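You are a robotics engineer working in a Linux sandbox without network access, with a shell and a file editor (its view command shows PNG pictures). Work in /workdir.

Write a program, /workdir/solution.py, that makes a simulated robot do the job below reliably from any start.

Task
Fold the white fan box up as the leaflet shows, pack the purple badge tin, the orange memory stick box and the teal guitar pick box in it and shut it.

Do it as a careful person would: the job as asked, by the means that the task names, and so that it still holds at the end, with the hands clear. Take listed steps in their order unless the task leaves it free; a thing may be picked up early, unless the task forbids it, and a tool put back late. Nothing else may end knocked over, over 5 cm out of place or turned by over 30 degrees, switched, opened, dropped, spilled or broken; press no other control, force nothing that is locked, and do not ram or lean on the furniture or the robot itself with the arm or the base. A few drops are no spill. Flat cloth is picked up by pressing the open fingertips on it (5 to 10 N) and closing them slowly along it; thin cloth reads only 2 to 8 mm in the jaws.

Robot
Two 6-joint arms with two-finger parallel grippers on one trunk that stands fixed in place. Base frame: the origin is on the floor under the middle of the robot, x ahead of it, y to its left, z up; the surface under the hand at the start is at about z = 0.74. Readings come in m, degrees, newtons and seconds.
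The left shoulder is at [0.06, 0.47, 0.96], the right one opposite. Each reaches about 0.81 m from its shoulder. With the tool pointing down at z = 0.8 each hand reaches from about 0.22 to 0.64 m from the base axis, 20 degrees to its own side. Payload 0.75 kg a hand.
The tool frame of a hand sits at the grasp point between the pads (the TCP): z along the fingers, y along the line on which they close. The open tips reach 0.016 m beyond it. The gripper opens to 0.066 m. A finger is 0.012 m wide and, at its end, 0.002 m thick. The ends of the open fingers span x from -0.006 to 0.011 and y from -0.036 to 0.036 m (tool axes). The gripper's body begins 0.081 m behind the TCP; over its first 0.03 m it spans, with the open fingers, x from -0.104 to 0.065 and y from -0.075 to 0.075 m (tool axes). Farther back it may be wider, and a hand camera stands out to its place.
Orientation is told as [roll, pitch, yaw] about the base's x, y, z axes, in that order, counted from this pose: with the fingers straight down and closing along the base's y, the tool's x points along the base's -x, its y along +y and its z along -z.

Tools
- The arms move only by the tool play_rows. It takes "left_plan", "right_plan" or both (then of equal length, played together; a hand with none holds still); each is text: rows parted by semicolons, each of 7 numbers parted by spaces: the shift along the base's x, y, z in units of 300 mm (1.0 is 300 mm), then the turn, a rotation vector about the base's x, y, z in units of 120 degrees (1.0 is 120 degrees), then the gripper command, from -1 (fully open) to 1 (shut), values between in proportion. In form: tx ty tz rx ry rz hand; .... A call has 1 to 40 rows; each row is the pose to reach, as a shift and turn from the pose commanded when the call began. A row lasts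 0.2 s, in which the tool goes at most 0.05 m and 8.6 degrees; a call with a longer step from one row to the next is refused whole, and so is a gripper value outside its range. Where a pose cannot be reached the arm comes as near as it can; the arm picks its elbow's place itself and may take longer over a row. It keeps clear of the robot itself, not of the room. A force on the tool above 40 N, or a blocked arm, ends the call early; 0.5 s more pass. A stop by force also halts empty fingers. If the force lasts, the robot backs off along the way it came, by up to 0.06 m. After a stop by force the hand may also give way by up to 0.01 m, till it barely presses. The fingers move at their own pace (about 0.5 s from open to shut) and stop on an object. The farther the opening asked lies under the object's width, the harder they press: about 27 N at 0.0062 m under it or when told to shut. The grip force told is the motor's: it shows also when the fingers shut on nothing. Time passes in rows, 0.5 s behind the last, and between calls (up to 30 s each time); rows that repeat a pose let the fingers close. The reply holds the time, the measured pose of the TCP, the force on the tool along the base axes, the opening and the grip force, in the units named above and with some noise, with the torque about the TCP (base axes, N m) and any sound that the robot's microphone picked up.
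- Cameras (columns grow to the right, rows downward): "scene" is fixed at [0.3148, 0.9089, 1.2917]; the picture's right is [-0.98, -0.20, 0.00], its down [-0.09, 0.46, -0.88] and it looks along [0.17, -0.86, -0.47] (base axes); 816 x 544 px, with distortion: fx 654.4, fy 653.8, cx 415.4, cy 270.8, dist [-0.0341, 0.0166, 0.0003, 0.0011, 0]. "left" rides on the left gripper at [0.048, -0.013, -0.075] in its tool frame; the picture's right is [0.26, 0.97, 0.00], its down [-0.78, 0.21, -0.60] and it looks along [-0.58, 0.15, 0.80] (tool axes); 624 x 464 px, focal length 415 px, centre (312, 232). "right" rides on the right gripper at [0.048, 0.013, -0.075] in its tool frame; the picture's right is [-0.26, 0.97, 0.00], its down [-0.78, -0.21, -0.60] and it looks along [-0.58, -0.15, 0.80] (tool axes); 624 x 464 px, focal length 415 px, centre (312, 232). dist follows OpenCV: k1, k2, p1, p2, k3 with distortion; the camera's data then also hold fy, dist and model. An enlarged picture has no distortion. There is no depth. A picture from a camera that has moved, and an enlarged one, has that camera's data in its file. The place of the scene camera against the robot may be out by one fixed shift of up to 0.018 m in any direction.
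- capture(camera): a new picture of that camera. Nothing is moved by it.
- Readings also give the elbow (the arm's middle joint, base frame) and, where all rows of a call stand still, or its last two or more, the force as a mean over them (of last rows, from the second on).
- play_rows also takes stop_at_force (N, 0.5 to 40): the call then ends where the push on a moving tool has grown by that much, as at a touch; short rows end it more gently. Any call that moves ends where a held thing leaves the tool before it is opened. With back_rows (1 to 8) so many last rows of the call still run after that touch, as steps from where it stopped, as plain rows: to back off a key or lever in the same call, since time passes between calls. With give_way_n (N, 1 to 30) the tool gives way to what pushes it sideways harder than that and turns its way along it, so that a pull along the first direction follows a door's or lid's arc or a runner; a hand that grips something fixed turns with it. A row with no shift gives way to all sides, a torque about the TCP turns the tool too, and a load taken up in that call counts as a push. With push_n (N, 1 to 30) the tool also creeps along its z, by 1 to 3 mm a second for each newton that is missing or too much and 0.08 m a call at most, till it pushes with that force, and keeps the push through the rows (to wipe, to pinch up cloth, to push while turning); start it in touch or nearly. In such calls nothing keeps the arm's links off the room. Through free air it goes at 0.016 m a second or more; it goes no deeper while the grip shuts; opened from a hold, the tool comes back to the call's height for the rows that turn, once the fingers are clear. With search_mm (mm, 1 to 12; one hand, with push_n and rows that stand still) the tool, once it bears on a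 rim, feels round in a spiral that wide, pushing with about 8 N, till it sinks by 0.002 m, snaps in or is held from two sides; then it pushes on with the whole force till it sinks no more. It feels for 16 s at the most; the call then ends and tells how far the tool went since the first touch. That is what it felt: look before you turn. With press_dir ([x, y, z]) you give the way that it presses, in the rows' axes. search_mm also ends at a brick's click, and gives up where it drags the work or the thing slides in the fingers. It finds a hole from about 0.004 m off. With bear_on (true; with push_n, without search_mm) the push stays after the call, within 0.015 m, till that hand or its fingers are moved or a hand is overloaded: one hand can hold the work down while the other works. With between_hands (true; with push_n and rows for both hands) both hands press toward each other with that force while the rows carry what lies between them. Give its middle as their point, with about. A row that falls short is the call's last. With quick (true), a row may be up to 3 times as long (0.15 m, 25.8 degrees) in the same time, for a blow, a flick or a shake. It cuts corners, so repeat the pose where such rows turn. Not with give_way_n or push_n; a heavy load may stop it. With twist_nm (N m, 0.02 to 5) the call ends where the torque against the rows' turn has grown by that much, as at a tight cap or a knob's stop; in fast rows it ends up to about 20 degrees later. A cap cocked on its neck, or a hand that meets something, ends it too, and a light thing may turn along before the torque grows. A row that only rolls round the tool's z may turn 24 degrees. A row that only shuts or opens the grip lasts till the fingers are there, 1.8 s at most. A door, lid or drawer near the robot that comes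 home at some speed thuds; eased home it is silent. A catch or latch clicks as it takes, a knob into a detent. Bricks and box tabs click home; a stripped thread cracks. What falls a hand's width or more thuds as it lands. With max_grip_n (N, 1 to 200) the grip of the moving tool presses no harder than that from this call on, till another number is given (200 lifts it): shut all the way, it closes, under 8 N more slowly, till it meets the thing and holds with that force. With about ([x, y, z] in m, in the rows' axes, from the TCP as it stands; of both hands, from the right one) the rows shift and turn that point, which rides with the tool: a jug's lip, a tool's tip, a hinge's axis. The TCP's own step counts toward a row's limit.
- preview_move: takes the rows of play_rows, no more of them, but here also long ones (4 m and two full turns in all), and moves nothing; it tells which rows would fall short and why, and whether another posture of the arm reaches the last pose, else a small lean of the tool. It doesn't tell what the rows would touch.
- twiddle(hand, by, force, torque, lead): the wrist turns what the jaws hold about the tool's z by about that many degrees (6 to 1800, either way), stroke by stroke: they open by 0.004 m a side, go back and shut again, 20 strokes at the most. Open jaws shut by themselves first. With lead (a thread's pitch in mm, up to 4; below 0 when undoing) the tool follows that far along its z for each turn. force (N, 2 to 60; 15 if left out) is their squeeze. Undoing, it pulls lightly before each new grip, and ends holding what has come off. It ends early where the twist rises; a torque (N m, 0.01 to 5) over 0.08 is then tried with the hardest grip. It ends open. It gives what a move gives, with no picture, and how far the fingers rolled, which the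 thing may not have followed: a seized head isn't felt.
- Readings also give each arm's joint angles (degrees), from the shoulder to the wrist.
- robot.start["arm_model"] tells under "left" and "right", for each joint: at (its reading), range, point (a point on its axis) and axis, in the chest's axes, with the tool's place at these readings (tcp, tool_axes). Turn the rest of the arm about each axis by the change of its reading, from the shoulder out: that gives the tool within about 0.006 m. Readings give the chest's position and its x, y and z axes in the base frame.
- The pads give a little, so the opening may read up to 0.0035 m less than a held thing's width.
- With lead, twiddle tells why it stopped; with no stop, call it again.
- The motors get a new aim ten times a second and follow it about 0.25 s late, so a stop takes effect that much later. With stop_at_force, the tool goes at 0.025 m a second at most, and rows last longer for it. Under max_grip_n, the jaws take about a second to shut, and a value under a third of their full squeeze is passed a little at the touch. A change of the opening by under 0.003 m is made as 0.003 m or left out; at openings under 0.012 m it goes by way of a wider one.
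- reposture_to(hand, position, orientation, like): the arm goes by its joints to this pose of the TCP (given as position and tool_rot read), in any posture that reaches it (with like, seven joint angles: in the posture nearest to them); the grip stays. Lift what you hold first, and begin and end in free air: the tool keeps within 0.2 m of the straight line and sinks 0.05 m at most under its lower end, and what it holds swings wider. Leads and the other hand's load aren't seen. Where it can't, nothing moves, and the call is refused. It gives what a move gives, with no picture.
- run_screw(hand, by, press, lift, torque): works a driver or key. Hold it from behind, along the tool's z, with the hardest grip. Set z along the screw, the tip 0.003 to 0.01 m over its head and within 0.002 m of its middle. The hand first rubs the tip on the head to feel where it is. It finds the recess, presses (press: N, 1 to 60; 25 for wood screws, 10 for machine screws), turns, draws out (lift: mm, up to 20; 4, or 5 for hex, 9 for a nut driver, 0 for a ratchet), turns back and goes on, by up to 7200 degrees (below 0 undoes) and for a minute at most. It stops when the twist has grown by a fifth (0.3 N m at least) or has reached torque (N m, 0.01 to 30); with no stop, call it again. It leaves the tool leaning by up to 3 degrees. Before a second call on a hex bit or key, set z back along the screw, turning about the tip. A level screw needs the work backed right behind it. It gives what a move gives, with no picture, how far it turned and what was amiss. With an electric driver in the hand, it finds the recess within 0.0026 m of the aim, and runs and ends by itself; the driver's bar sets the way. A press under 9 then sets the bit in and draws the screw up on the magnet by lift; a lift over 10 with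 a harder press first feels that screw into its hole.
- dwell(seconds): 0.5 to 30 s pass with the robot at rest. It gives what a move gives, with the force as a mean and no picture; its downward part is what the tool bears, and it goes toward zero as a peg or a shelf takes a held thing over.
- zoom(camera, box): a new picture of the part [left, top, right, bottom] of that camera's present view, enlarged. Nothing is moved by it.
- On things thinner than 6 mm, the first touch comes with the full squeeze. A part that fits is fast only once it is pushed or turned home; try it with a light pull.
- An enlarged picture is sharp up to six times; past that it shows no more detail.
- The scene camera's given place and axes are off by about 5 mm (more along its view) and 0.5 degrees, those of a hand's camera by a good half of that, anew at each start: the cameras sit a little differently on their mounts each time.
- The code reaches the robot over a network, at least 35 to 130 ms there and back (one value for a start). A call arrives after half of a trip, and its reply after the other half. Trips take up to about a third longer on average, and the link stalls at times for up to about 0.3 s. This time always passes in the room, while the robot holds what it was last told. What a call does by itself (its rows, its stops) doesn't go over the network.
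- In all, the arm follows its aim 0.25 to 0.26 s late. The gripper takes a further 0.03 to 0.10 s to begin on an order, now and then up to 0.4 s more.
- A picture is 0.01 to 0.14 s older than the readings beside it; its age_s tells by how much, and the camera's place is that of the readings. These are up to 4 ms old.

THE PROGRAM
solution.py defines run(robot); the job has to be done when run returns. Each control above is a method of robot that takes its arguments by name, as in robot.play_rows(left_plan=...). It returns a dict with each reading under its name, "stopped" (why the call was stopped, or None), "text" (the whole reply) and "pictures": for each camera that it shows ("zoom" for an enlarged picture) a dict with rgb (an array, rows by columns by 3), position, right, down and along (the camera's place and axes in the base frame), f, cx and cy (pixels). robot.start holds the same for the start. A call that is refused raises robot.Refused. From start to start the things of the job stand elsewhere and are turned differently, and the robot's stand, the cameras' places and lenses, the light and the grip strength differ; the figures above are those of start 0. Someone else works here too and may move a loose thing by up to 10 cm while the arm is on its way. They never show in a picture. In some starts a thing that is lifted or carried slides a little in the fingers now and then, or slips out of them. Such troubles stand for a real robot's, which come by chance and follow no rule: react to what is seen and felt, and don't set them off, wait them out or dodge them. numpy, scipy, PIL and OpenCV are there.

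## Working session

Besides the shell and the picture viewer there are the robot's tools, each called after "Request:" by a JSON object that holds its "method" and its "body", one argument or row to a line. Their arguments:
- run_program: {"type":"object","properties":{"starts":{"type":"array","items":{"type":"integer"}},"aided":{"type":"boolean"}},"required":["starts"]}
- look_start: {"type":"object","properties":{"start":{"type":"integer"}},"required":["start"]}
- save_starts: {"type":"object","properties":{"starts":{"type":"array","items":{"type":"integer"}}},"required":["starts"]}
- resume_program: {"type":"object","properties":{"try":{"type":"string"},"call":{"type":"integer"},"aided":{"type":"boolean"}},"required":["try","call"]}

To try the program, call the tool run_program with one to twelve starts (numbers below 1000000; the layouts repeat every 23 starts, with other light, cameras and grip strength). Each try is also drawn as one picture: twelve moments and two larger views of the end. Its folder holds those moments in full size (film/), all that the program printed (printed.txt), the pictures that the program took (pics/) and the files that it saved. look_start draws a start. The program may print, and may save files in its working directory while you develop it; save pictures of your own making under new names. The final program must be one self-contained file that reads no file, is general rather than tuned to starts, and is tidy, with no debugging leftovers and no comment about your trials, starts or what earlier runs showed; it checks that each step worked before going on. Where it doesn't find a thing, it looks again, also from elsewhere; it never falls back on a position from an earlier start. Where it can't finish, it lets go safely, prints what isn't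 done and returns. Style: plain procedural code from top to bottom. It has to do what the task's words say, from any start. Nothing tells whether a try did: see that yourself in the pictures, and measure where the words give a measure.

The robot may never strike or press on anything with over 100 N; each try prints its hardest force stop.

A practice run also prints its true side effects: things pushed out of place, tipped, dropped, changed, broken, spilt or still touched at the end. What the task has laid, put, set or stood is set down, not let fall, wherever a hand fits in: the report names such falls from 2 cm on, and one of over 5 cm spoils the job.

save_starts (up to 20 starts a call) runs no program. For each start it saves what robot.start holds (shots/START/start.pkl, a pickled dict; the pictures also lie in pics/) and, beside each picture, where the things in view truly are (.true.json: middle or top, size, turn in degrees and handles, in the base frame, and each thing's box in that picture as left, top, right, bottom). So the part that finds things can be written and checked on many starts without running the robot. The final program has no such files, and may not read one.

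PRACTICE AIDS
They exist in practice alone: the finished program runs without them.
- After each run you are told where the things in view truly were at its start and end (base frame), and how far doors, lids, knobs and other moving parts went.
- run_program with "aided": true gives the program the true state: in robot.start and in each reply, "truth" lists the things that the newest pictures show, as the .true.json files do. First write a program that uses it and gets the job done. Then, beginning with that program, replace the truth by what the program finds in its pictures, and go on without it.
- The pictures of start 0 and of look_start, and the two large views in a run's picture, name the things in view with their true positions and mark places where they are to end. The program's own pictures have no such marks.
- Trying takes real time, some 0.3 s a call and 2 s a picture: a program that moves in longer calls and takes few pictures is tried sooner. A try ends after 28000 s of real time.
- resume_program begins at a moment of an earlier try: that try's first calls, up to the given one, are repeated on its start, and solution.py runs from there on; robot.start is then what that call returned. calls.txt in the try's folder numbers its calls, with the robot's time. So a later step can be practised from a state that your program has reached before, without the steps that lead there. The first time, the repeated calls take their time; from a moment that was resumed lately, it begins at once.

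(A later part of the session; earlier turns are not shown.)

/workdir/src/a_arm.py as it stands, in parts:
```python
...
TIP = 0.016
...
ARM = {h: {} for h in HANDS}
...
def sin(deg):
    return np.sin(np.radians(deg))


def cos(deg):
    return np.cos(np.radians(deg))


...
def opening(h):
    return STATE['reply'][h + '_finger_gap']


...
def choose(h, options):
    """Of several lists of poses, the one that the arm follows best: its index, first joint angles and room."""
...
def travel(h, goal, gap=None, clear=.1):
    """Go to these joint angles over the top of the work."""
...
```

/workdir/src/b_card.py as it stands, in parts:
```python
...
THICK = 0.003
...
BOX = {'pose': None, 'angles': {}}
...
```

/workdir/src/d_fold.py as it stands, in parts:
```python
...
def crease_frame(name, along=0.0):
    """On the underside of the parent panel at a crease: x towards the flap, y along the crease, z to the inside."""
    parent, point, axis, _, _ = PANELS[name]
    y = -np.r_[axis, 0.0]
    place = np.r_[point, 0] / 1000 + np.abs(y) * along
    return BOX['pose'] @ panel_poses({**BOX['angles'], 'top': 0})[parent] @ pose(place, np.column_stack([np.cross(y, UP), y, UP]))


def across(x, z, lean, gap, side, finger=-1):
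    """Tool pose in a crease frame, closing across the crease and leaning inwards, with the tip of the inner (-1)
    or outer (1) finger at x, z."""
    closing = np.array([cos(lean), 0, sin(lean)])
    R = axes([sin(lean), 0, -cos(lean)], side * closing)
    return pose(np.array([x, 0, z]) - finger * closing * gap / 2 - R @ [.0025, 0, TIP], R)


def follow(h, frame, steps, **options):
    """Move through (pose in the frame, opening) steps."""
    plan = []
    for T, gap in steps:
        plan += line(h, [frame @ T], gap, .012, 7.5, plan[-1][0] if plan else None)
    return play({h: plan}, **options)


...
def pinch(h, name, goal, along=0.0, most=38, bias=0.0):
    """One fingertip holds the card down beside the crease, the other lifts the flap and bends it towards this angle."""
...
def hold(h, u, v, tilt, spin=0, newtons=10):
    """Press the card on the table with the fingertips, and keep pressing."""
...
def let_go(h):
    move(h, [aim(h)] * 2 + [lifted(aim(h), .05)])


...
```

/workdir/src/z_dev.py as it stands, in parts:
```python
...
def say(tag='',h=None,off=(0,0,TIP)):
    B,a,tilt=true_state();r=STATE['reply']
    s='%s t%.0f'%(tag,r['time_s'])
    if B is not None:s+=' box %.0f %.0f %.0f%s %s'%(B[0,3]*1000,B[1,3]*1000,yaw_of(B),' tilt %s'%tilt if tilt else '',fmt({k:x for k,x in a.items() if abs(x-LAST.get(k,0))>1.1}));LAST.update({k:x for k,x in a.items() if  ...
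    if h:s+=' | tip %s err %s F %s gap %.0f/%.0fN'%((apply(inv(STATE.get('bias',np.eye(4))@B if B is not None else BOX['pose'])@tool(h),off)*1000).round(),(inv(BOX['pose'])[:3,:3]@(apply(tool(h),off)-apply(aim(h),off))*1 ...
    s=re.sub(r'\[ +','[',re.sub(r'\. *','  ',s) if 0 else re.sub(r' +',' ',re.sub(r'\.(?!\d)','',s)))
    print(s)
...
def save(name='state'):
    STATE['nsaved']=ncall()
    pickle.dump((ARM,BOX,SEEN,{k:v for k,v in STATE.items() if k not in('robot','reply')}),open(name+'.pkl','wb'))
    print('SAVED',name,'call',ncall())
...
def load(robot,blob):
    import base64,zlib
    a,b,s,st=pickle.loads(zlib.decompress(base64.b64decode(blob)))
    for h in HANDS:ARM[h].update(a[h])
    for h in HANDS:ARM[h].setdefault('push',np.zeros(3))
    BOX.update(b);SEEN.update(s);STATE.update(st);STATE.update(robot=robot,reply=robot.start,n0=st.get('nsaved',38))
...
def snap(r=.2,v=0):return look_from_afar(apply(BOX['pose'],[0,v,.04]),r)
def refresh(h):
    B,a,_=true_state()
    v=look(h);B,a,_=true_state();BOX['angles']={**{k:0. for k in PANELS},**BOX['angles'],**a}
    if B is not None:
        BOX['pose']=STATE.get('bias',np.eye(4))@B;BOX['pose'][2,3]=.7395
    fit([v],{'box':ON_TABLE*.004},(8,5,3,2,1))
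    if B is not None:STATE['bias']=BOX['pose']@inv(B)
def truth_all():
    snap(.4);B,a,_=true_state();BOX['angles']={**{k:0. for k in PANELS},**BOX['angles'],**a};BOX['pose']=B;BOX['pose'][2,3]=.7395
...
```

```bash
cd /workdir; cat src/d_fold.py
```

```text
# ---------------------------------------------------------------- folding

EDGES = {'sideL': ('sideL', -131.7, 0), 'sideR': ('sideR', 131.7, 0), 'wingL': ('wingL', -119.2, 0), 'wingR': ('wingR', 119.2, 0),
         'inner': ('inner', 0, -164.3), 'front': ('top', 0, -121), 'tuck': ('tuck', 0, 278.7)}


def crease_frame(name, along=0.0):
    """On the underside of the parent panel at a crease: x towards the flap, y along the crease, z to the inside."""
    parent, point, axis, _, _ = PANELS[name]
    y = -np.r_[axis, 0.0]
    place = np.r_[point, 0] / 1000 + np.abs(y) * along
    return BOX['pose'] @ panel_poses({**BOX['angles'], 'top': 0})[parent] @ pose(place, np.column_stack([np.cross(y, UP), y, UP]))


def across(x, z, lean, gap, side, finger=-1):
    """Tool pose in a crease frame, closing across the crease and leaning inwards, with the tip of the inner (-1)
    or outer (1) finger at x, z."""
    closing = np.array([cos(lean), 0, sin(lean)])
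    R = axes([sin(lean), 0, -cos(lean)], side * closing)
    return pose(np.array([x, 0, z]) - finger * closing * gap / 2 - R @ [.0025, 0, TIP], R)


def follow(h, frame, steps, **options):
    """Move through (pose in the frame, opening) steps."""
    plan = []
    for T, gap in steps:
        plan += line(h, [frame @ T], gap, .012, 7.5, plan[-1][0] if plan else None)
    return play({h: plan}, **options)


def flap_gap(angle, length, anchor, lean):
    """Opening at which the outer finger touches a flap at this angle while the inner tip stands on its anchor."""
    turn = angle - lean
    to_hinge = np.array([anchor, -THICK / 2])
    if turn > 90:
        return (THICK / 2 + to_hinge @ [sin(angle), -cos(angle)]) / sin(turn)
    edge = to_hinge + length * np.array([cos(angle), sin(angle)]) + THICK / 2 * np.array([sin(angle), -cos(angle)])
    return edge @ [cos(lean), sin(lean)] - .09 * max(edge @ [-sin(lean), cos(lean)], 0)


def pinch_plan(start, goal, length, anchor, most):
    """A list of (flap angle, lean, opening) for a pinch whose inner tip stands this far from the crease."""
    first = -2.5 if start < 8 else 0
    angles = np.linspace(start, goal, int((goal - start) / 4) + 2)
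    leans = np.linspace(first, most, 200)
    steps, lean = [], first
    for a in angles:
        # The edge keeps its place on the pad while it is lifted by friction; later it slides on the leaning finger.
        up_pad = length * sin(a - leans) - anchor * sin(leans)
        held = length * sin(start - first) - anchor * sin(first)
        lean = max(lean, leans[np.abs(up_pad - held).argmin()] if a < 90 else 0, most * np.clip((a - 70) / 45, -1, 1))
        if lean >= most and a - lean < 47 and steps and steps[-1][1] >= most:
            break
        gap = flap_gap(a, length, anchor, lean)
        if a - lean > 90 and (anchor * cos(lean) < length * cos(180 - a + lean) + .002 or anchor * sin(lean) / sin(a - lean) < .016):
            break
        steps.append((a, lean, gap))
    return [s for i, s in enumerate(steps) if s[0] < 30 or (len(steps) - i) % 2]


def flap(name):
    """How steep and how long a flap is, from its crease to the edge that the outer finger takes."""
    panel, u, v = EDGES[name]
    edge = apply(inv(crease_frame(name)) @ BOX['pose'] @ panel_poses(BOX['angles'])[panel], [u / 1000, v / 1000, THICK / 2])
    return np.degrees(np.arctan2(edge[2] - THICK / 2, edge[0])), np.hypot(edge[2] - THICK / 2, edge[0])


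def pinch(h, name, goal, along=0.0, most=38, bias=0.0):
    """One fingertip holds the card down beside the crease, the other lifts the flap and bends it towards this angle."""
    start, length = flap(name)
    anchor = min(OPEN - .006 - length * cos(start), length - .003)
    steps = pinch_plan(start, goal, length, anchor, most)
    first, (_, lean, last) = steps[0][1] + bias, steps[-1]
    frame = crease_frame(name, along)
    height = .02 + length * sin(start)
    wide = .022 if name == 'front' and start < 12 else .008 if name == 'front' else .003
    height += .03 * (name == 'front')
    i, q, room = choose(h, [[frame @ across(wide - anchor, z, a, g, side) for z, a, g in ((height, first, OPEN), (0, first, OPEN), (0, lean, last))]
                            for side in (1, -1)])
    side = (1, -1)[i]
    travel(h, q, OPEN)
    refresh(h)
    follow(h, crease_frame(name, along), [(across(wide - anchor, z, first, OPEN, side), OPEN) for z in (height - .01, .011)]
           + [(across(-anchor, .01, first, OPEN, side), OPEN)])
    refresh(h)
    frame = crease_frame(name, along)
    tip = lambda: (0, -side * opening(h) / 2, TIP)  # DEV
    push = -(15 if start < 15 else 12) * UP - 3 * frame[:3, 0]
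    follow(h, frame, [(across(-anchor, z, first - .5, OPEN, side), OPEN) for z in (.008, .004, THICK, THICK)], push=-8 * UP)
    deep = .011 if start < 50 else .006
    follow(h, frame, [(across(-anchor, THICK, first, steps[0][2], side), steps[0][2] - deep)] * 5,
           max_grip_n=10 if start < 50 else 30, push=push)
    felt = opening(h), STATE['reply'][h + '_grip_force']  # DEV
    if start < 50 and abs(opening(h) - steps[0][2]) < .007:
        anchor += opening(h) + .001 - steps[0][2]
        steps = pinch_plan(start, goal, length, anchor, most)
    way = [(across(-anchor, THICK, lean, gap, side), gap - np.interp(lean, (10, 35), (deep, .007 if start < 8 else .0045)))
           for a, lean, gap in steps]
    done = follow(h, frame, way[1:] + way[-1:], push=push)
    say('%s %.0f>%.0f rm%.0f an%.0f (%.0f/%.0f)' % (SHORT[name], start, steps[-1][0], room, anchor * 1000, felt[0] * 1000, felt[1]), h, tip())  # DEV
    here = inv(frame) @ tool(h)
    lean, x = np.degrees(np.arcsin(here[0, 2])), apply(here, [0, -side * opening(h) / 2, TIP])[0]
    _, eased, gap = next(s for s in steps if s[0] > .6 * (steps[-1][0] - 12) - 8 or s is steps[-1])
    eased, gap = min(eased, lean), max(gap + .002, opening(h))
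    way = [(lean + (eased - lean) * t, opening(h) + (gap - opening(h)) * t) for t in np.r_[0, 0, np.linspace(0, 1, 8)]]
    follow(h, frame, [(across(x, THICK, a, g, side), g) for a, g in way], push=-5 * UP * done)
    wide = min(opening(h) + .008, OPEN)
    move(h, [aim(h)] * 2 + [aim(h) @ pose([0, 0, -.012]), aim(h) @ pose([0, 0, -.06])], wide)


def slide(h, goal):
    """Press the open fingertips on the box's floor and draw it to this pose."""
    start = BOX['pose']

    def at(t, spin, z=THICK):
        return between(start, goal, t) @ pose([0, 0, z + TIP], rot(UP, spin) @ DOWN)
    spins = range(0, 360, 90)
    i, q, room = choose(h, [[at(0, s, .06), at(0, s), at(.5, s), at(1, s)] for s in spins])
    travel(h, q, OPEN)
    move(h, [at(0, spins[i], .01), at(0, spins[i])], step=.015)
    move(h, [at(t, spins[i]) for t in (0, 0, 0, .5, 1)], step=.015, turn=5, push=-8 * UP + 3 * unit(goal[:3, 3] - start[:3, 3]))
    say('slid', h)  # DEV
    move(h, [at(1, spins[i])] * 2 + [at(1, spins[i], .07)])
    BOX['pose'] = goal


def carry(h, goal):
    """Take the box by a side wall and slide it to this pose."""
    start = BOX['pose']
    grips = [pose([s * .0865, 0, .018 + TIP], rot(UP, spin) @ DOWN) for s in (-1, 1) for spin in (90, -90)]
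    i, q, room = choose(h, [[lifted(start @ G, .05)] + [between(start, goal, t) @ G for t in np.linspace(0, 1, 5)] for G in grips])
    travel(h, q, .04)
    refresh(h)
    start, G = BOX['pose'], grips[i]
    out = pose([np.sign(G[0, 3]) * .006, 0, 0])
    move(h, [start @ out @ G], step=.015)
    move(h, [start @ G] * 3, 0, max_grip_n=25)
    say('gripped room %.0f' % room, h)  # DEV
    move(h, [between(start, goal, t) @ G for t in np.linspace(0, 1, 5)[1:]], step=.015, turn=5)
    move(h, [goal @ out @ G] * 2, .035)
    move(h, [lifted(aim(h), .06)])
    BOX['pose'] = goal
    say('carried', h)  # DEV


def reaching(h, point, tilt, spin):
    """Tool pose with the fingertips at a point, tilted so that they point away from the shoulder."""
    out = point - apply(ARM[h]['chest'], ARM[h]['point'][1])
    R = rot(UP, np.degrees(np.arctan2(out[1], out[0]))) @ rot([0, 1, 0], -tilt) @ rot(UP, spin) @ DOWN
    return pose(point - R @ [.0025, 0, TIP], R)


def hold(h, u, v, tilt, spin=0, newtons=10):
    """Press the card on the table with the fingertips, and keep pressing."""
    T = reaching(h, apply(BOX['pose'], [u, v, THICK]), tilt, spin)
    _, q, room = choose(h, [[lifted(T, .04), T]])
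    travel(h, q, .03)
    move(h, [lifted(T, .008), T], step=.01)
    move(h, [T] * 4, push=-newtons * UP)
    say('hold room %.0f' % room, h)  # DEV


def let_go(h):
    move(h, [aim(h)] * 2 + [lifted(aim(h), .05)])


def fold_ear(h, name, goal):
    """Take an ear between the fingers and turn it about its crease."""
    parent, point, _, outline, _ = PANELS[name]
    right, back = np.sign(outline[0][0]), np.sign(point[1])

    def at(angle, side, up=0.0):
        ear = BOX['pose'] @ panel_poses({**BOX['angles'], parent: 86, name: angle})[name]
        R = axes([-right, 0, 0], [0, 0, side])
        return ear @ pose(np.array([right * (.114 + up), point[1] / 1000 + back * .036, THICK / 2]) - R @ [.0025, 0, TIP], R)
    start = BOX['angles'][name]
    angles = np.linspace(start, goal, int((goal - start) / 10) + 2)
    i, q, room = choose(h, [[at(start, side, .04)] + [at(a, side) for a in angles] for side in (1, -1)])
    side = (1, -1)[i]
    travel(h, q, .03, .06)
    refresh(h)
    move(h, [at(start, side)], step=.012)
    move(h, [at(start, side)] * 3, 0, max_grip_n=200)

    move(h, [at(a, side) for a in angles] + [at(goal, side)], turn=8)

    rest = .6 * (goal - 12)
    move(h, [at(a, side) for a in np.linspace(goal, rest, 6)], turn=8)
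    move(h, [at(rest, side)] * 2 + [at(rest, side, .04)], .016)


def roll_plan():
    """(outer tip's x, z, lean, opening) in the front crease's frame: the steps that raise the wall, then those that roll it."""
    start = BOX['angles']['front']
    raising = [(.05 * cos(start) + .013, .036 * sin(start) - .004, -15, OPEN)]
    for a in np.linspace(start, 100, 8):
        off = THICK / 2 + .014 * np.tan(np.radians(max(70 - a, 0)))
        raising.append((.033 * cos(a) + off * sin(a), .033 * sin(a) - off * cos(a), -15, OPEN))
    x = raising[-1][0]
    raising += [(x, .036, lean, OPEN) for lean in (-23, -31, -39, -45)]
    rolling = []
    for drop in np.linspace(-30, 90, 17):
        top = np.interp(drop, (-30, 90), (10, 90))
        hinge = np.array([-.007 * sin(top), .0465 + .007 * cos(top)])
        inner = hinge + .031 * np.array([-cos(drop), -sin(drop)]) + THICK / 2 * np.array([-sin(drop), cos(drop)])
        outer = np.array([THICK / 2, np.interp(drop, (-20, 0, 60, 90), (.037, .033, .02, .016))])
        span = outer - inner
        rolling.append((np.interp(drop, (0, 60), (x, THICK / 2)), outer[1], min(np.degrees(np.arctan2(span[1], span[0])), 0), np.hypot(*span)))
    return raising, rolling


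def roll_front(h):
    """The outer finger raises the front wall and backs it while the inner one rolls the inner wall over the ears and down."""
    raising, rolling = roll_plan()
    x, z, lean, gap = raising[0]
    frame = crease_frame('front')
    i, q, room = choose(h, [[frame @ across(x, z + .06, lean, gap, side, 1)] + [frame @ across(*s, side, 1) for s in raising[::4] + rolling[::4]]
                            for side in (1, -1)])
    side = (1, -1)[i]
    travel(h, q, gap)
    refresh(h)
    frame = crease_frame('front')
    tip = lambda: (0, side * opening(h) / 2, TIP)  # DEV
    steps = [(across(*s, side, 1), s[3]) for s in raising + rolling]
    follow(h, frame, steps[:14], max_grip_n=200)
    snap(.1, -.05); say('up', h, tip())  # DEV
    for k in range(14, 30, 4):
        follow(h, frame, steps[k:k + 4])
        snap(.1, -.05); say('roll', h, tip())  # DEV
    follow(h, frame, [(steps[-1][0], 0)] * 3)
    snap(.1, -.05); say('shut', h, tip())  # DEV
    save('s2')  # DEV
    for gap in (.02, .04, .06):
        follow(h, frame, [(across(THICK / 2, .019, 0, gap, side, 1), gap)] * 2)
        snap(.1, -.05); say('open', h, tip())  # DEV
    follow(h, frame, [(across(.03, .019, 0, OPEN, side, 1), OPEN)] * 2)
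    snap(.1, -.05); say('open', h, tip())  # DEV
```

```bash
cd /workdir; cat src/z_dev.py dev/build.py dev/e12.py dev/e9.py dev/e5.py dev/lib.py dev/mont.py
```

```text
import pickle,re
np.set_printoptions(precision=2,suppress=True,linewidth=200)
VIEWS=[];LOG=[];LAST={}
def save_log():pickle.dump((LOG,ARM),open('log.pkl','wb'))
NAMES={'left side':'sideL','right side':'sideR','left front ear':'front_earL','right front ear':'front_earR','left back ear':'back_earL','right back ear':'back_earR','front wall':'front','wall top':'top','inner wall':'inner','back wall':'back','lid':'lid','left lid wing':'wingL','right lid wing':'wingR'}
SHORT={'sideL':'sL','sideR':'sR','front_earL':'feL','front_earR':'feR','back_earL':'beL','back_earR':'beR','front':'F','top':'T','inner':'I','back':'B','lid':'Lid','wingL':'wL','wingR':'wR','tuck':'tk'}
def true_state(tr=None):
    tr=tr or STATE['reply'].get('truth') or [];B=None;a={};tilt=0
    for t in tr:
        if t['name']=='white fan box':B=pose(t['centre'][:2]+[t['centre'][2]-.0015],rot(UP,t['yaw']));tilt=t['tilt']
        elif 'now' in t and t['name'].startswith('white fan box'):a[NAMES.get(t['name'][14:],'tuck')]=t['now']
    return B,a,tilt
def fmt(a):return ' '.join('%s=%.0f'%(SHORT[k],a[k]) for k in SHORT if k in a)
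def yaw_of(B):return np.degrees(np.arctan2(B[1,0],B[0,0]))
def say(tag='',h=None,off=(0,0,TIP)):
    B,a,tilt=true_state();r=STATE['reply']
    s='%s t%.0f'%(tag,r['time_s'])
    if B is not None:s+=' box %.0f %.0f %.0f%s %s'%(B[0,3]*1000,B[1,3]*1000,yaw_of(B),' tilt %s'%tilt if tilt else '',fmt({k:x for k,x in a.items() if abs(x-LAST.get(k,0))>1.1}));LAST.update({k:x for k,x in a.items() if abs(x-LAST.get(k,0))>1.1})
    if h:s+=' | tip %s err %s F %s gap %.0f/%.0fN'%((apply(inv(STATE.get('bias',np.eye(4))@B if B is not None else BOX['pose'])@tool(h),off)*1000).round(),(inv(BOX['pose'])[:3,:3]@(apply(tool(h),off)-apply(aim(h),off))*1000).round(),(BOX['pose'][:3,:3].T@force(h)).round(0),opening(h)*1000,r[h+'_grip_force'])
    s=re.sub(r'\[ +','[',re.sub(r'\. *','  ',s) if 0 else re.sub(r' +',' ',re.sub(r'\.(?!\d)','',s)))
    print(s)
def ncall():return STATE['robot']._n-1+STATE.get('n0',0)
def save(name='state'):
    STATE['nsaved']=ncall()
    pickle.dump((ARM,BOX,SEEN,{k:v for k,v in STATE.items() if k not in('robot','reply')}),open(name+'.pkl','wb'))
    print('SAVED',name,'call',ncall())
def save_views():
    pickle.dump(([({k:v for k,v in w.items() if k!='channels'}|{'hidden':w['hidden'].astype('u1')},a,b,t) for w,a,b,t in VIEWS],ARM,SEEN,BOX),open('views.pkl','wb'))
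def load(robot,blob):
    import base64,zlib
    a,b,s,st=pickle.loads(zlib.decompress(base64.b64decode(blob)))
    for h in HANDS:ARM[h].update(a[h])
    for h in HANDS:ARM[h].setdefault('push',np.zeros(3))
    BOX.update(b);SEEN.update(s);STATE.update(st);STATE.update(robot=robot,reply=robot.start,n0=st.get('nsaved',38))
def overlay(view,name=None):
    C=inv(BOX['pose'])@view_pose(view);im=view['rgb'][...,::-1].copy();im[view['hidden']>0]//=2
    sm,n,kind=visible_edges(view,C,BOX['angles'],SAMPLES);px,_=project(view,C,model_points(sm,BOX['angles']))
    for p,k in zip(px,kind):cv2.circle(im,tuple((p*16).astype(int)),18,(0,0,255) if k else (255,255,0),-1,cv2.LINE_AA,4)
    if name:cv2.imwrite('o_%03d_%s.png'%(ncall(),name),im)
    return im
def snap(r=.2,v=0):return look_from_afar(apply(BOX['pose'],[0,v,.04]),r)
def refresh(h):
    B,a,_=true_state()
    v=look(h);B,a,_=true_state();BOX['angles']={**{k:0. for k in PANELS},**BOX['angles'],**a}
    if B is not None:
        BOX['pose']=STATE.get('bias',np.eye(4))@B;BOX['pose'][2,3]=.7395
    fit([v],{'box':ON_TABLE*.004},(8,5,3,2,1))
    if B is not None:STATE['bias']=BOX['pose']@inv(B)
def truth_all():
    snap(.4);B,a,_=true_state();BOX['angles']={**{k:0. for k in PANELS},**BOX['angles'],**a};BOX['pose']=B;BOX['pose'][2,3]=.7395
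def place(x,y,yaw):return pose([x,y,.7395],rot(UP,yaw))
def run(robot):
    if BLOB:load(robot,BLOB)
    try:main(robot)
    finally:save();save_views()

def body_gap(ql,qr,gl=.03,gr=.03):
    from scipy.spatial import cKDTree
    def cloud(h,q,g):
        out=[];rng=np.random.default_rng(0)
        for b in arm_bodies(h,q,g):
            i=rng.integers(0,len(b),(600,3));w=rng.dirichlet([.4]*3,600);out.append(np.vstack([b,(b[i]*w[...,None]).sum(1)]))
        return np.vstack(out)
    return cKDTree(cloud('left',ql,gl)).query(cloud('right',qr,gr))[0].min()

def rewind(n,hs=('left',)):
    STATE['n0']=n
    for h in hs:ARM[h].update(q=joints(h),sent=read_pose(h),lost=True,push=np.zeros(3),gap=opening(h))
import sys,glob,base64,zlib
# build.py experiment.py [state.pkl]
s=''.join(open(f).read() for f in sorted(glob.glob('/workdir/src/*.py')))
if len(sys.argv)>2:s+='\nBLOB=%r\n'%base64.b64encode(zlib.compress(open(glob.glob(sys.argv[2])[0],'rb').read()))
else:s+='\nBLOB=None\n'
s+=open(sys.argv[1]).read()
compile(s,'solution.py','exec');open('/workdir/solution.py','w').write(s)
def keep():
    if ARM['right'].get('lost'):let_go('right');hold('right',0,.255,35,90)
def main(robot):
    h='left';rewind(220);BOX['angles'].update(top=0,inner=0,front=0);truth_all()
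    for i in range(6):
        if BOX['angles']['top']+BOX['angles']['inner']>52:break
        pinch(h,'inner',106,most=40);truth_all()
    say('  rest');save('s0')
    for i in range(5):
        if BOX['angles']['front']>40:break
        pinch(h,'front',95);truth_all()
    keep();say('now');save('s1')
    roll_front(h);truth_all();say('now')
def main(robot):
    h='left';truth_all()
    for n in ('sideL','sideR'):
      for i in range(6):
        if BOX['angles'][n]>85:break
        pinch(h,n,165,most=42 if BOX['angles'][n]>50 else 38);truth_all()
    say('now')
def run(robot):
    set_up(robot);BOX['pose']=true_state()[0]
    STATE['scene']={k:(np.zeros(v.shape,'u1') if k=='rgb' else v) for k,v in robot.start['pictures']['scene'].items()}
    for h in HANDS:resync(h);say('resync',h)
    park={h:postures(h,pose([.3,s*.35,1.05],DOWN))[0] for h,s in (('left',1),('right',-1))}
    play({h:swing(h,park[h]) for h in HANDS})
    for h in HANDS:
        v=calibrate(h);overlay(v[-1],h);play({h:swing(h,park[h])})
    v=snap(.3,.05);print(fit([v],{'scene':[.012]*3+[.01]*3},(25,18,12,8,5,3,2,1.5,1))['share'],SEEN['scene']*1000);overlay(v,'scene')
    say('cal');print(BOX['pose'][:3,3]*1000,yaw_of(BOX['pose']));save();save_views()
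    h='left'
    for u,v in ((0,0),(-.05,.15)):
        R=BOX['pose'][:3,:3]@axes(-UP,[-1,0,0])
        P=lambda z:pose(apply(BOX['pose'],[u,v,z+TIP]),R)
        move(h,[P(.05)],0)
        for z in (.015,.008,.006,.005,.004,.003,.002,.001,0,.003,.005,.01):
            move(h,[P(z)],step=.01);say('z%.0f'%(z*1000),h)
            if z>.007:settle(h);say('  settled',h)
import glob,sys,json
exec(''.join(open(f).read() for f in sorted(glob.glob('/workdir/src/*.py'))))
def load_views(run):
    v,a,s,b=pickle.load(open(glob.glob('/workdir/runs/%s_*/views.pkl'%run)[0] if '/' not in run else run,'rb'))
    for h in HANDS:ARM[h].update(a[h])
    SEEN.update(s);BOX.update(b)
    for w in v:w[0]['hidden']=w[0]['hidden'].astype('f4')
    return v
import cv2,numpy as np,glob,sys,os
# usage: mont.py run pattern cols width [first:last:step]
run=sorted(glob.glob('/workdir/runs/%03d_*'%int(sys.argv[1])))[0]
fs=sorted(glob.glob(run+'/'+sys.argv[2]));cols=int(sys.argv[3]);w=int(sys.argv[4])
if len(sys.argv)>5:
    a=sys.argv[5]
    fs=fs[slice(*[int(x) if x else None for x in a.split(':')])] if ':' in a else [fs[int(i)] for i in a.split(',')]
ims=[]
for f in fs:
    im=cv2.imread(f);im=(255*(im/255.)**.8).astype('u1');im=cv2.resize(im,(w,int(w*im.shape[0]/im.shape[1])),interpolation=cv2.INTER_AREA)
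    cv2.putText(im,os.path.basename(f)[:-4],(4,14),0,.5,(0,255,255),1);ims.append(im)
h=max(i.shape[0] for i in ims);ims=[np.pad(i,((0,h-i.shape[0]),(0,0),(0,0))) for i in ims]
while len(ims)%cols:ims.append(ims[0]*0)
cv2.imwrite('/workdir/dev/v.png',np.vstack([np.hstack(ims[i:i+cols]) for i in range(0,len(ims),cols)]));print(len(fs))
```

```bash
cd /workdir; ls start0/pics runs/038_start19 runs/036_start19; cat runs/036_start19/printed.txt | tail -60; cat shots/19/*.true.json 2>/dev/null | head -100; ls shots/19 shots/19/*
```

```text
runs/036_start19:
calls.txt
film
film.png
pics
printed.txt
s1.pkl
solution.py
state.pkl
views.pkl

runs/038_start19:
calls.txt
film
film.png
pics
printed.txt
s0.pkl
s1.pkl
s2.pkl
solution.py
state.pkl
views.pkl

start0/pics:
000_left.json
000_left.png
000_right.json
000_right.png
000_scene.json
000_scene.png
hold room 5 t511 box 409 389 172 sL=82 sR=84 feL=83 feR=84 F=45 T=6 I=82 | tip [-0 261 13] err [-2 -4 10] F [4 8 24] gap 28/0N
SAVED s1 call 323
roll t517 box 409 389 172 F=50 | tip [-0 -96 21] err [2 -2 -1] F [-6 -3 -5] gap 66/0N
roll t518 box 409 389 172 tilt 1 feL=84 feR=85 F=65 | tip [-2 -84 29] err [1 -5 -1] F [-6 -3 -4] gap 66/0N
roll t520 box 409 389 172 tilt 1 feL=88 feR=88 beL=83 F=82 | tip [-2 -74 31] err [1 -8 -2] F [-6 -6 -2] gap 66/0N
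roll t522 box 410 389 172 tilt 2 F=83 | tip [-1 -73 32] err [1 -7 -2] F [4 -1 1] gap 66/0N
roll t523 box 410 389 172 tilt 1 feL=89 F=88 I=90 | tip [-1 -72 32] err [1 -5 -0] F [-6 -5 -4] gap 42/1N
roll t524 box 410 389 172 feR=90 F=90 T=9 I=108 | tip [-2 -71 29] err [-0 -2 2] F [-5 -4 0] gap 36/1N
roll t527 box 410 389 172 sL=84 T=22 I=115 | tip [-2 -71 28] err [-1 0 7] F [6 -2 25] gap 27/15N
roll t528 box 410 389 172 sL=86 sR=86 T=35 I=118 | tip [-4 -71 24] err [-2 4 6] F [10 4 23] gap 20/28N
shut t530 box 410 389 172 sL=88 sR=88 T=57 I=122 | tip [-3 -70 19] err [-2 -1 2] F [0 -1 13] gap 8/24N
down t532 box 410 389 172 T=59 I=120 | tip [-3 -70 18] err [-2 -1 1] F [-0 -1 23] gap 8/24N
now t534 box 410 385 172 tilt 14 T=40 I=124 Lid=3 tk=10
SAVED state call 348
shots/19/start.pkl

shots/19:
pics
start.pkl

shots/19/pics:
000_left.json
000_left.png
000_left.true.json
000_right.json
000_right.png
000_right.true.json
000_scene.json
000_scene.png
000_scene.true.json
```

View /workdir/start0/pics/000_scene.png

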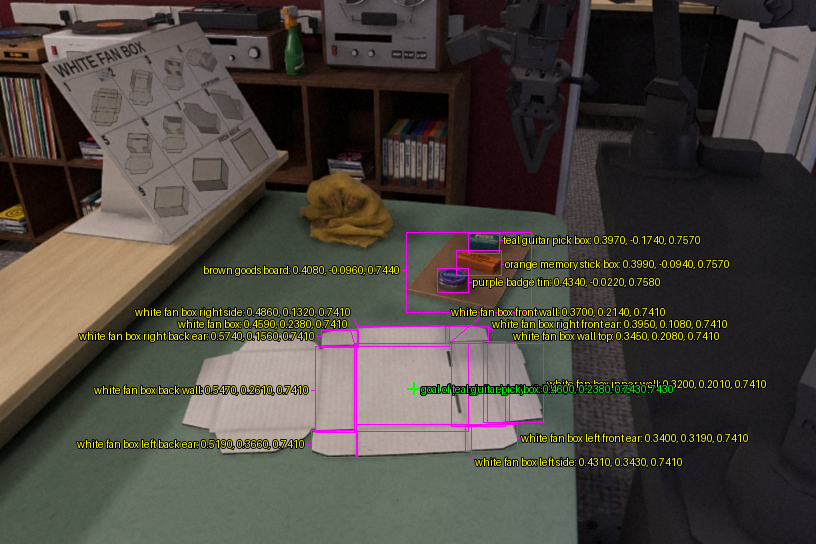

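```bash
cd /workdir; python3 -c "
import json
d=json.load(open('shots/19/pics/000_scene.true.json'))
for t in (d if isinstance(d,list) else d.get('things',d)): print(t)
"; ls pics dev/*.png; cat runs/038_start19/printed.txt | tail -30
```

```text
{'name': 'white fan box', 'centre': [0.355, 0.093, 0.741], 'size': [0.173, 0.138, 0.003], 'yaw': -80.0, 'tilt': 0, 'foot_top_z': [0.74, 0.743], 'box': [294, 290, 376, 335]}
{'name': 'purple badge tin', 'centre': [0.318, -0.175, 0.758], 'size': [0.05, 0.05, 0.018], 'yaw': -101.0, 'tilt': 0, 'foot_top_z': [0.749, 0.767], 'box': [277, 364, 312, 392]}
{'name': 'white fan box inside', 'top': [0.357, 0.094, 0.743], 'size': [0.146, 0.101], 'yaw': -80.0}
{'name': 'orange memory stick box', 'centre': [0.382, -0.223, 0.757], 'size': [0.07, 0.032, 0.017], 'yaw': -120.0, 'tilt': 0, 'foot_top_z': [0.749, 0.766], 'box': [313, 376, 358, 415]}
{'name': 'teal guitar pick box', 'centre': [0.46, -0.239, 0.757], 'size': [0.052, 0.038, 0.017], 'yaw': -104.0, 'tilt': 0, 'foot_top_z': [0.749, 0.766], 'box': [373, 383, 408, 417]}
{'name': 'white fan box front wall', 'centre': [0.265, 0.078, 0.741], 'moves': 'turns', 'axis': [-0.17, 0.99, 0.0], 'pivot': [0.287, 0.082, 0.741], 'now': -0.0, 'shut_open': [90.0, 0.0], 'box': [270, 296, 299, 338]}
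{'name': 'white fan box left side', 'centre': [0.337, 0.201, 0.741], 'moves': 'turns', 'axis': [0.99, 0.17, 0.0], 'pivot': [0.341, 0.179, 0.741], 'now': 0.0, 'shut_open': [90.0, 0.0], 'box': [294, 282, 361, 296]}
{'name': 'white fan box back wall', 'centre': [0.446, 0.109, 0.741], 'moves': 'turns', 'axis': [0.17, -0.99, 0.0], 'pivot': [0.423, 0.105, 0.741], 'now': -0.0, 'shut_open': [90.0, 0.0], 'box': [362, 287, 401, 327]}
{'name': 'white fan box wall top', 'centre': [0.239, 0.074, 0.741], 'moves': 'turns', 'axis': [-0.17, 0.99, 0.0], 'pivot': [0.243, 0.074, 0.741], 'now': -0.0, 'shut_open': [90.0, 0.0], 'box': [268, 298, 272, 338]}
{'name': 'white fan box left front ear', 'centre': [0.244, 0.185, 0.741], 'handles': [[0.224, 0.172, 0.741]], 'moves': 'turns', 'axis': [-0.17, 0.99, 0.0], 'pivot': [0.272, 0.191, 0.741], 'now': -0.0, 'shut_open': [90.0, 0.0], 'box': [266, 287, 296, 298]}
{'name': 'white fan box right side', 'centre': [0.373, -0.014, 0.741], 'moves': 'turns', 'axis': [-0.99, -0.17, 0.0], 'pivot': [0.37, 0.008, 0.741], 'now': 0.0, 'shut_open': [90.0, 0.0], 'box': [300, 326, 379, 347]}
{'name': 'white fan box inner wall', 'centre': [0.214, 0.069, 0.741], 'handles': [[0.2, 0.067, 0.741]], 'moves': 'turns', 'axis': [-0.17, 0.99, 0.0], 'pivot': [0.236, 0.073, 0.741], 'now': -0.0, 'shut_open': [90.0, 0.0], 'box': [242, 298, 269, 339]}
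{'name': 'white fan box left back ear', 'centre': [0.427, 0.216, 0.741], 'handles': [[0.447, 0.21, 0.741]], 'moves': 'turns', 'axis': [0.17, -0.99, 0.0], 'pivot': [0.402, 0.213, 0.741], 'now': 0.0, 'shut_open': [90.0, 0.0], 'box': [357, 281, 385, 290]}
{'name': 'brown goods board', 'centre': [0.386, -0.214, 0.744], 'size': [0.15, 0.24, 0.009], 'yaw': -113.0, 'tilt': 0, 'foot_top_z': [0.74, 0.749], 'box': [238, 358, 435, 450]}
{'name': 'white fan box right front ear', 'centre': [0.28, -0.03, 0.741], 'handles': [[0.258, -0.029, 0.741]], 'moves': 'turns', 'axis': [-0.17, 0.99, 0.0], 'pivot': [0.309, -0.026, 0.741], 'now': -0.0, 'shut_open': [90.0, 0.0], 'box': [266, 335, 302, 349]}
{'name': 'white fan box right back ear', 'centre': [0.463, 0.001, 0.741], 'handles': [[0.481, 0.008, 0.741]], 'moves': 'turns', 'axis': [0.17, -0.99, 0.0], 'pivot': [0.438, -0.004, 0.741], 'now': 0.0, 'shut_open': [90.0, 0.0], 'box': [375, 324, 406, 338]}
dev/all0.png
dev/leaf.png
dev/rect.png
dev/v.png

pics:
I -0>63 rm25 an20 (62/9) t380 box 404 389 172 sL=85 sR=86 feL=83 feR=84 T=28 I=30 | tip [-2 -103 3] err [1 -3 0] F [9 -5 30] gap 56/8N
I 21>106 rm24 an22 (62/10) t395 box 404 389 172 T=20 I=75 | tip [1 -101 3] err [3 -5 2] F [11 -7 30] gap 40/0N
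I 51>106 rm25 an32 (52/0) t409 box 404 388 172 T=28 I=85 | tip [-1 -90 3] err [1 1 -1] F [6 -4 22] gap 34/0N
 rest t413 box 404 388 172 T=12 I=43
SAVED s0 call 253
F 2>48 rm25 an8 (59/9) t424 box 404 388 172 F=46 T=23 I=61 | tip [-1 -64 4] err [2 -3 -1] F [10 -6 30] gap 55/9N
F 25>75 rm25 an16 (61/9) t438 box 404 388 172 sL=83 sR=85 feL=87 feR=87 F=73 T=15 I=47 | tip [-1 -56 5] err [2 -2 -0] F [7 -5 24] gap 50/8N
F 38>95 rm24 an19 (49/1) t452 box 404 388 172 sL=73 sR=76 feL=129 feR=138 beR=84 F=98 T=17 I=43 | tip [1 -49 4] err [4 2 -1] F [12 -3 29] gap 33/0N
now t456 box 404 388 172 sL=72 feL=83 feR=84 F=50 T=12
SAVED s1 call 283
up t464 box 405 388 172 F=71 T=-8 I=70 | tip [-1 -83 40] err [1 -17 3] F [7 -7 12] gap 48/28N
roll t466 box 405 388 172 F=67 T=-2 I=88 | tip [-1 -85 38] err [1 -20 5] F [1 -11 11] gap 44/16N
roll t468 box 406 388 172 sL=74 feL=101 feR=93 F=75 T=-4 I=100 | tip [-1 -80 37] err [-1 -9 11] F [7 -5 22] gap 43/28N
roll t470 box 406 388 172 sL=90 sR=90 feL=92 feR=89 T=2 I=120 | tip [-2 -78 23] err [-2 -2 2] F [-1 -2 13] gap 37/33N
roll t471 box 406 388 172 sL=92 sR=91 feL=95 feR=93 F=78 I=122 | tip [-3 -78 23] err [-2 6 6] F [10 3 25] gap 37/33N
shut t472 box 406 388 172 | tip [-3 -77 22] err [-3 6 5] F [4 4 24] gap 36/33N
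SAVED s2 call 297
open t474 box 406 388 172 sR=90 feR=89 F=80 | tip [-3 -77 22] err [-2 2 2] F [2 2 10] gap 36/33N
open t475 box 406 388 172 sL=86 sR=88 feL=89 F=82 I=70 | tip [1 -74 18] err [1 -4 -2] F [-3 -2 3] gap 40/1N
open t476 box 406 388 172 beL=83 | tip [2 -74 18] err [2 -4 -1] F [-7 -2 -4] gap 61/1N
open t478 box 406 388 172 feL=84 feR=85 F=52 | tip [1 -100 18] err [2 -1 -1] F [6 0 1] gap 66/0N
now t478 box 406 388 172 
SAVED state call 306
```

View /workdir/dev/leaf.png

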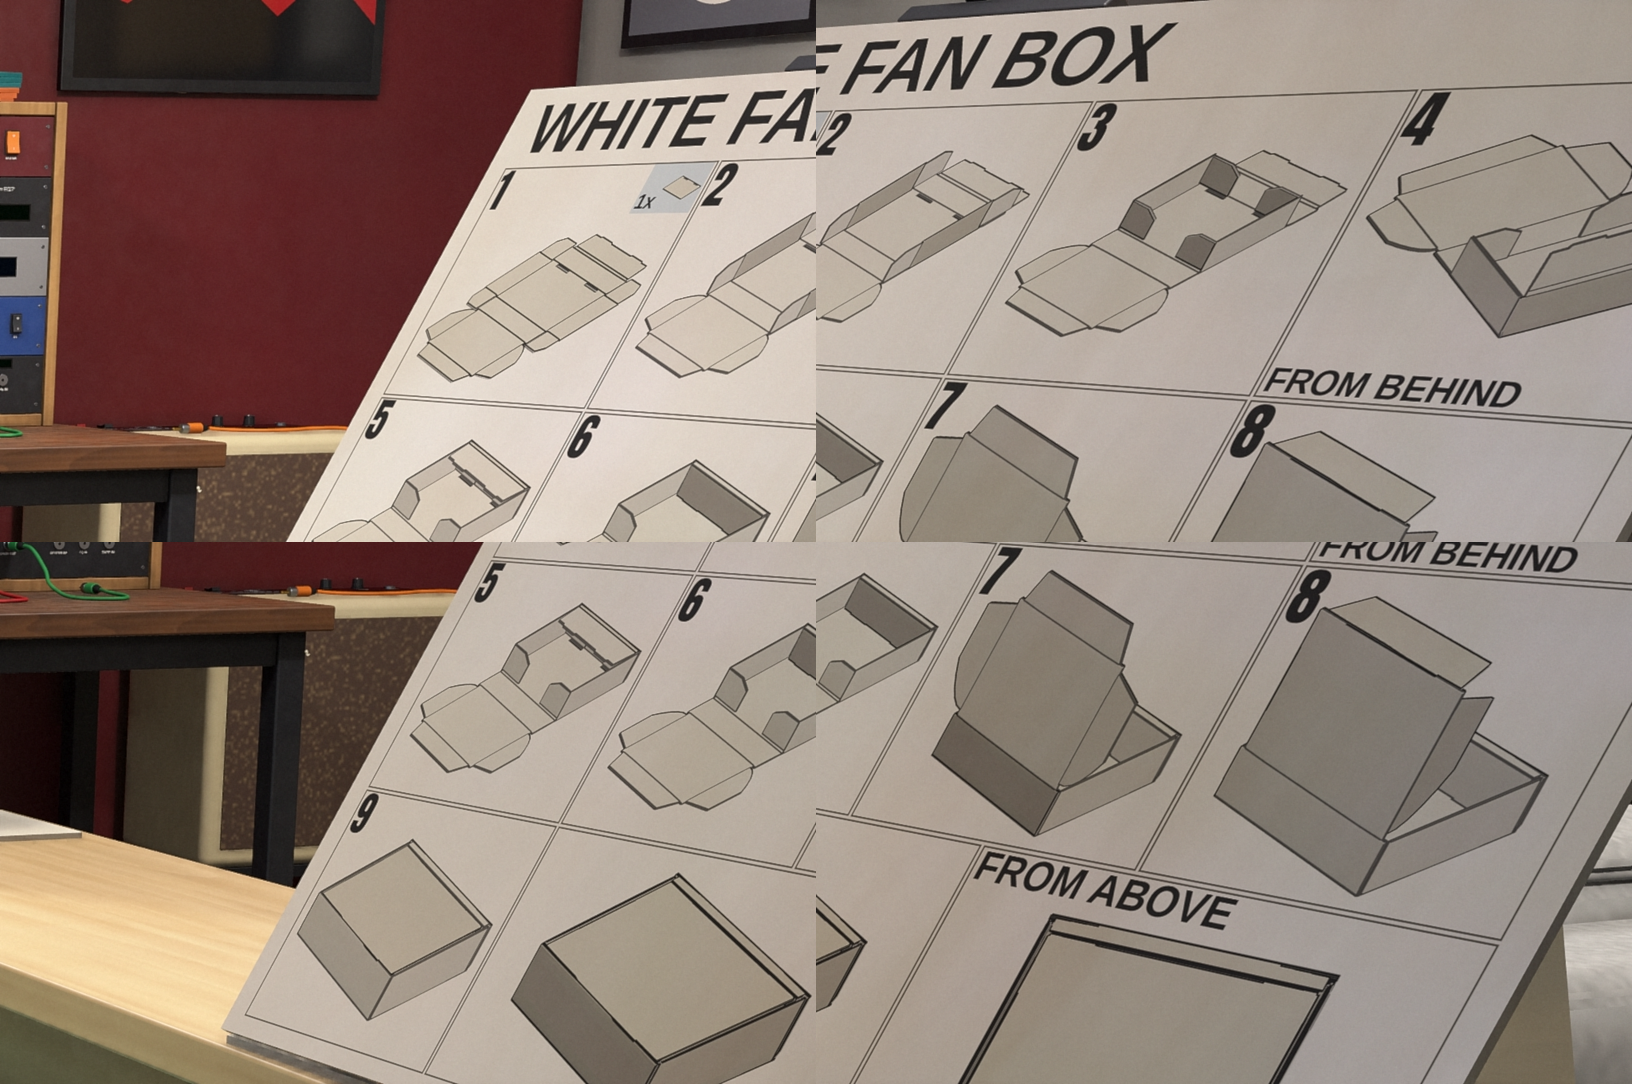

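```bash
cd /workdir; python3 dev/mont.py 36 'pics/*zoom*.png' 3 500 -9:
```

```text
9
```

View /workdir/dev/v.png

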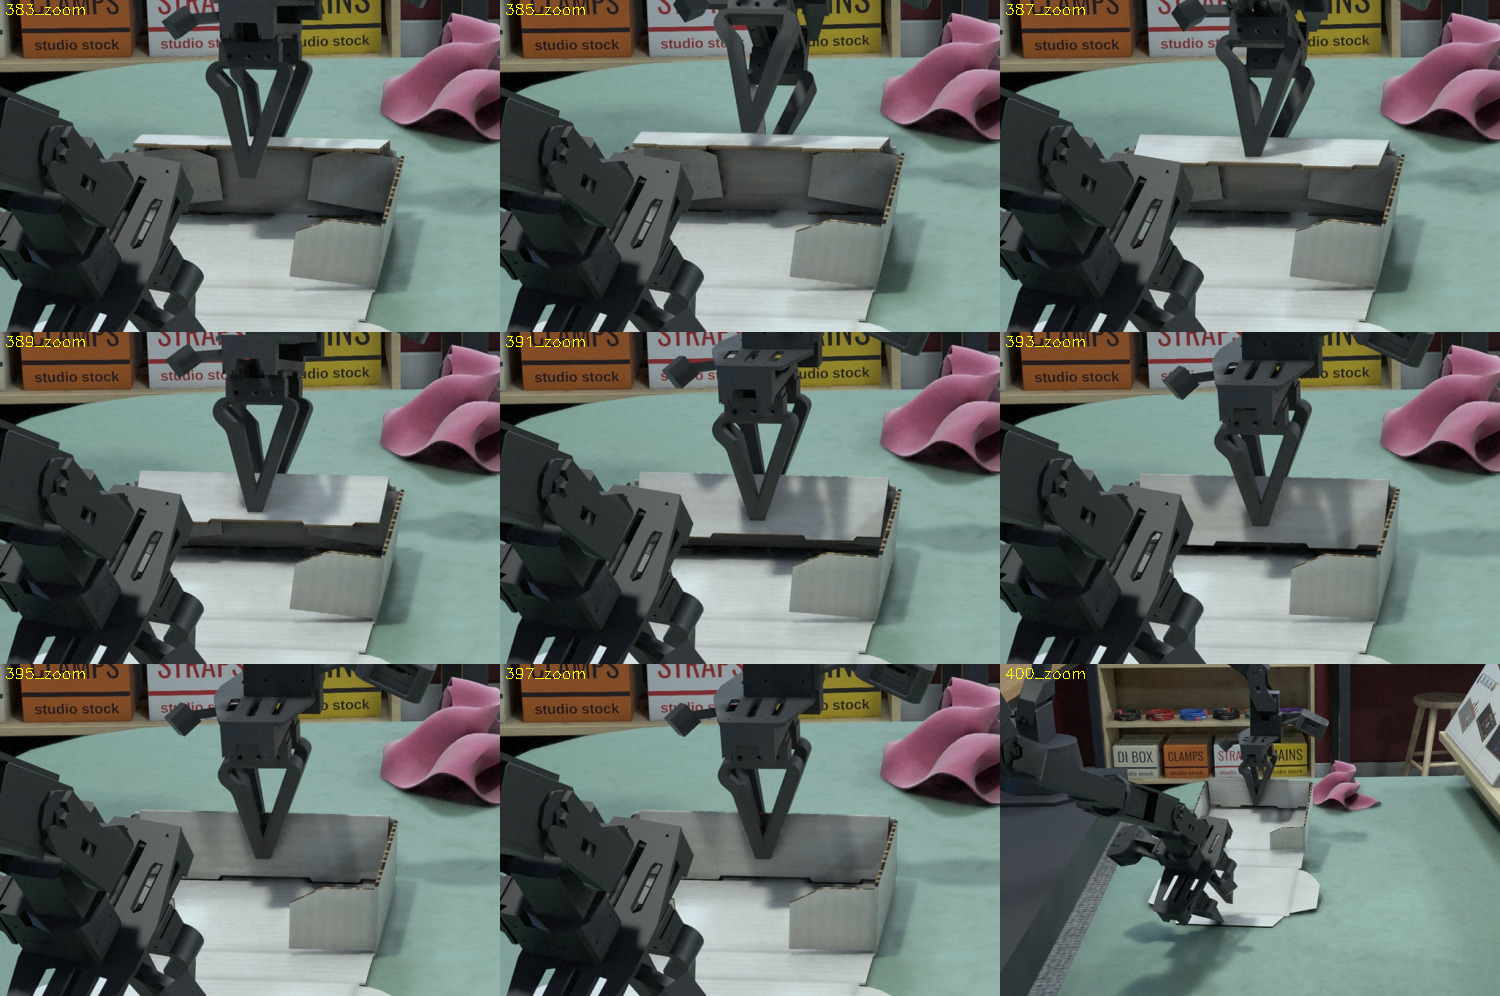

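```bash
cd /workdir; python3 - <<'E'
s=open('src/d_fold.py').read()
i=s.index('def roll_plan()')
s=s[:i]+'''def wall_points(front, top, inner, up, down):
    """In the front crease's frame: a point on the outside of the front wall and one on the outside of the inner wall."""
    def way(a):
        return np.array([cos(a), sin(a)])
    foot = np.array([0, THICK / 2])
    hinge = foot + .045 * way(front) + .007 * way(front + top)
    return (foot + up * way(front) + THICK / 2 * way(front - 90),
            hinge + down * way(front + top + inner) + THICK / 2 * way(front + top + inner - 90))


def roll_plan():
    """(inner tip's x, z, lean, opening) in the front crease's frame. The inner finger first pushes the inner wall over the
    ears; then the outer finger backs the front wall while the inner one rolls the inner wall down."""
    rest = np.array([BOX['angles'][k] for k in ('front', 'top', 'inner')])
    level = np.array([80, 32, max(58, rest[2] + 10)])
    steps = [(*(wall_points(*rest, 0, .028)[1] + [.012, .004]), -45, .04)]
    steps += [(*wall_points(*(rest + (level - rest) * t), 0, .028)[1], -45, .04) for t in np.linspace(0, 1, 6)]
    for t in np.linspace(0, 1, 17)[1:]:
        angles = level + (90 - level) * [min(4 * t, 1), t, t]
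        outer, inner = wall_points(*angles, np.interp(t, (0, .3, 1), (.033, .03, .017)), .028)
        span = outer - inner + [.002, 0]
        steps.append((*inner, min(np.degrees(np.arctan2(span[1], span[0])), 0), np.hypot(*span) - .003))
    return steps


def roll_front(h):
    steps = roll_plan()
    x, z, lean, gap = steps[0]
    frame = crease_frame('front')
    i, q, room = choose(h, [[frame @ across(x + .01, z + .03, lean, gap, side)] + [frame @ across(*s, side) for s in steps[::2]]
                            for side in (1, -1)])
    side = (1, -1)[i]
    travel(h, q, gap)
    refresh(h)
    frame = crease_frame('front')
    tip = lambda: (0, -side * opening(h) / 2, TIP)  # DEV
    steps = [(across(*s, side), s[3]) for s in steps]
    follow(h, frame, steps[:4], max_grip_n=200)
    snap(.1, -.05); say('up %.0f' % room, h, tip())  # DEV
    for k in range(4, 23, 3):
        follow(h, frame, steps[k:k + 3])
        snap(.1, -.05); say('roll', h, tip())  # DEV
    follow(h, frame, [(steps[-1][0], 0)] * 3)
    snap(.1, -.05); say('shut', h, tip())  # DEV
    save('s2')  # DEV
    for gap in (.02, .06):
        follow(h, frame, [(across(THICK / 2, .019, 0, gap, side, 1), gap)] * 2)
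        snap(.1, -.05); say('open', h, tip())  # DEV
'''
open('src/d_fold.py','w').write(s)
E
cat > dev/e13.py <<'E'
def keep():
    if ARM['right'].get('lost'):let_go('right');hold('right',0,.255,35,90)
def main(robot):
    h='left';truth_all()
    for i in range(5):
        if BOX['angles']['front']>33:break
        pinch(h,'front',76);truth_all()
    keep();say('now');save('s1')
    roll_front(h);truth_all();say('now')
E
python3 dev/build.py dev/e13.py 'runs/038_*/s0.pkl'; cat > dev/t10.py <<'E'
exec(open('/workdir/dev/lib.py').read())
BOX['angles']=dict(front=38,top=12,inner=43)
for s in roll_plan():print(np.array(s)*[1000,1000,1,1000])
E
python3 dev/t10.py
```

```text
[ 51.99  66.61 -45.    40.  ]
[ 39.99  62.61 -45.    40.  ]
[ 26.86  67.33 -45.    40.  ]
[ 13.44  69.13 -45.    40.  ]
[  0.42  68.09 -45.    40.  ]
[-11.61  64.47 -45.    40.  ]
[-22.12  58.65 -45.    40.  ]
[-25.36  54.7  -32.78  36.34]
[-28.01  50.56 -27.13  35.51]
[-30.07  46.29 -21.51  34.54]
[-31.52  41.99 -15.92  33.42]
[-30.77  39.11 -12.89  32.16]
[-29.76  36.33 -10.6   30.84]
[-28.49  33.67  -8.4   29.34]
[-26.98  31.16  -6.31  27.67]
[-25.25  28.81  -4.34  25.83]
[-23.3   26.65  -2.52  23.83]
[-21.17  24.69  -0.9   21.68]
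[-18.88  22.96   0.    19.38]
[-16.44  21.46   0.    16.94]
[-13.88  20.21   0.    14.39]
[-11.22  19.22   0.    11.73]
[-8.5 18.5  0.   9. ]
```

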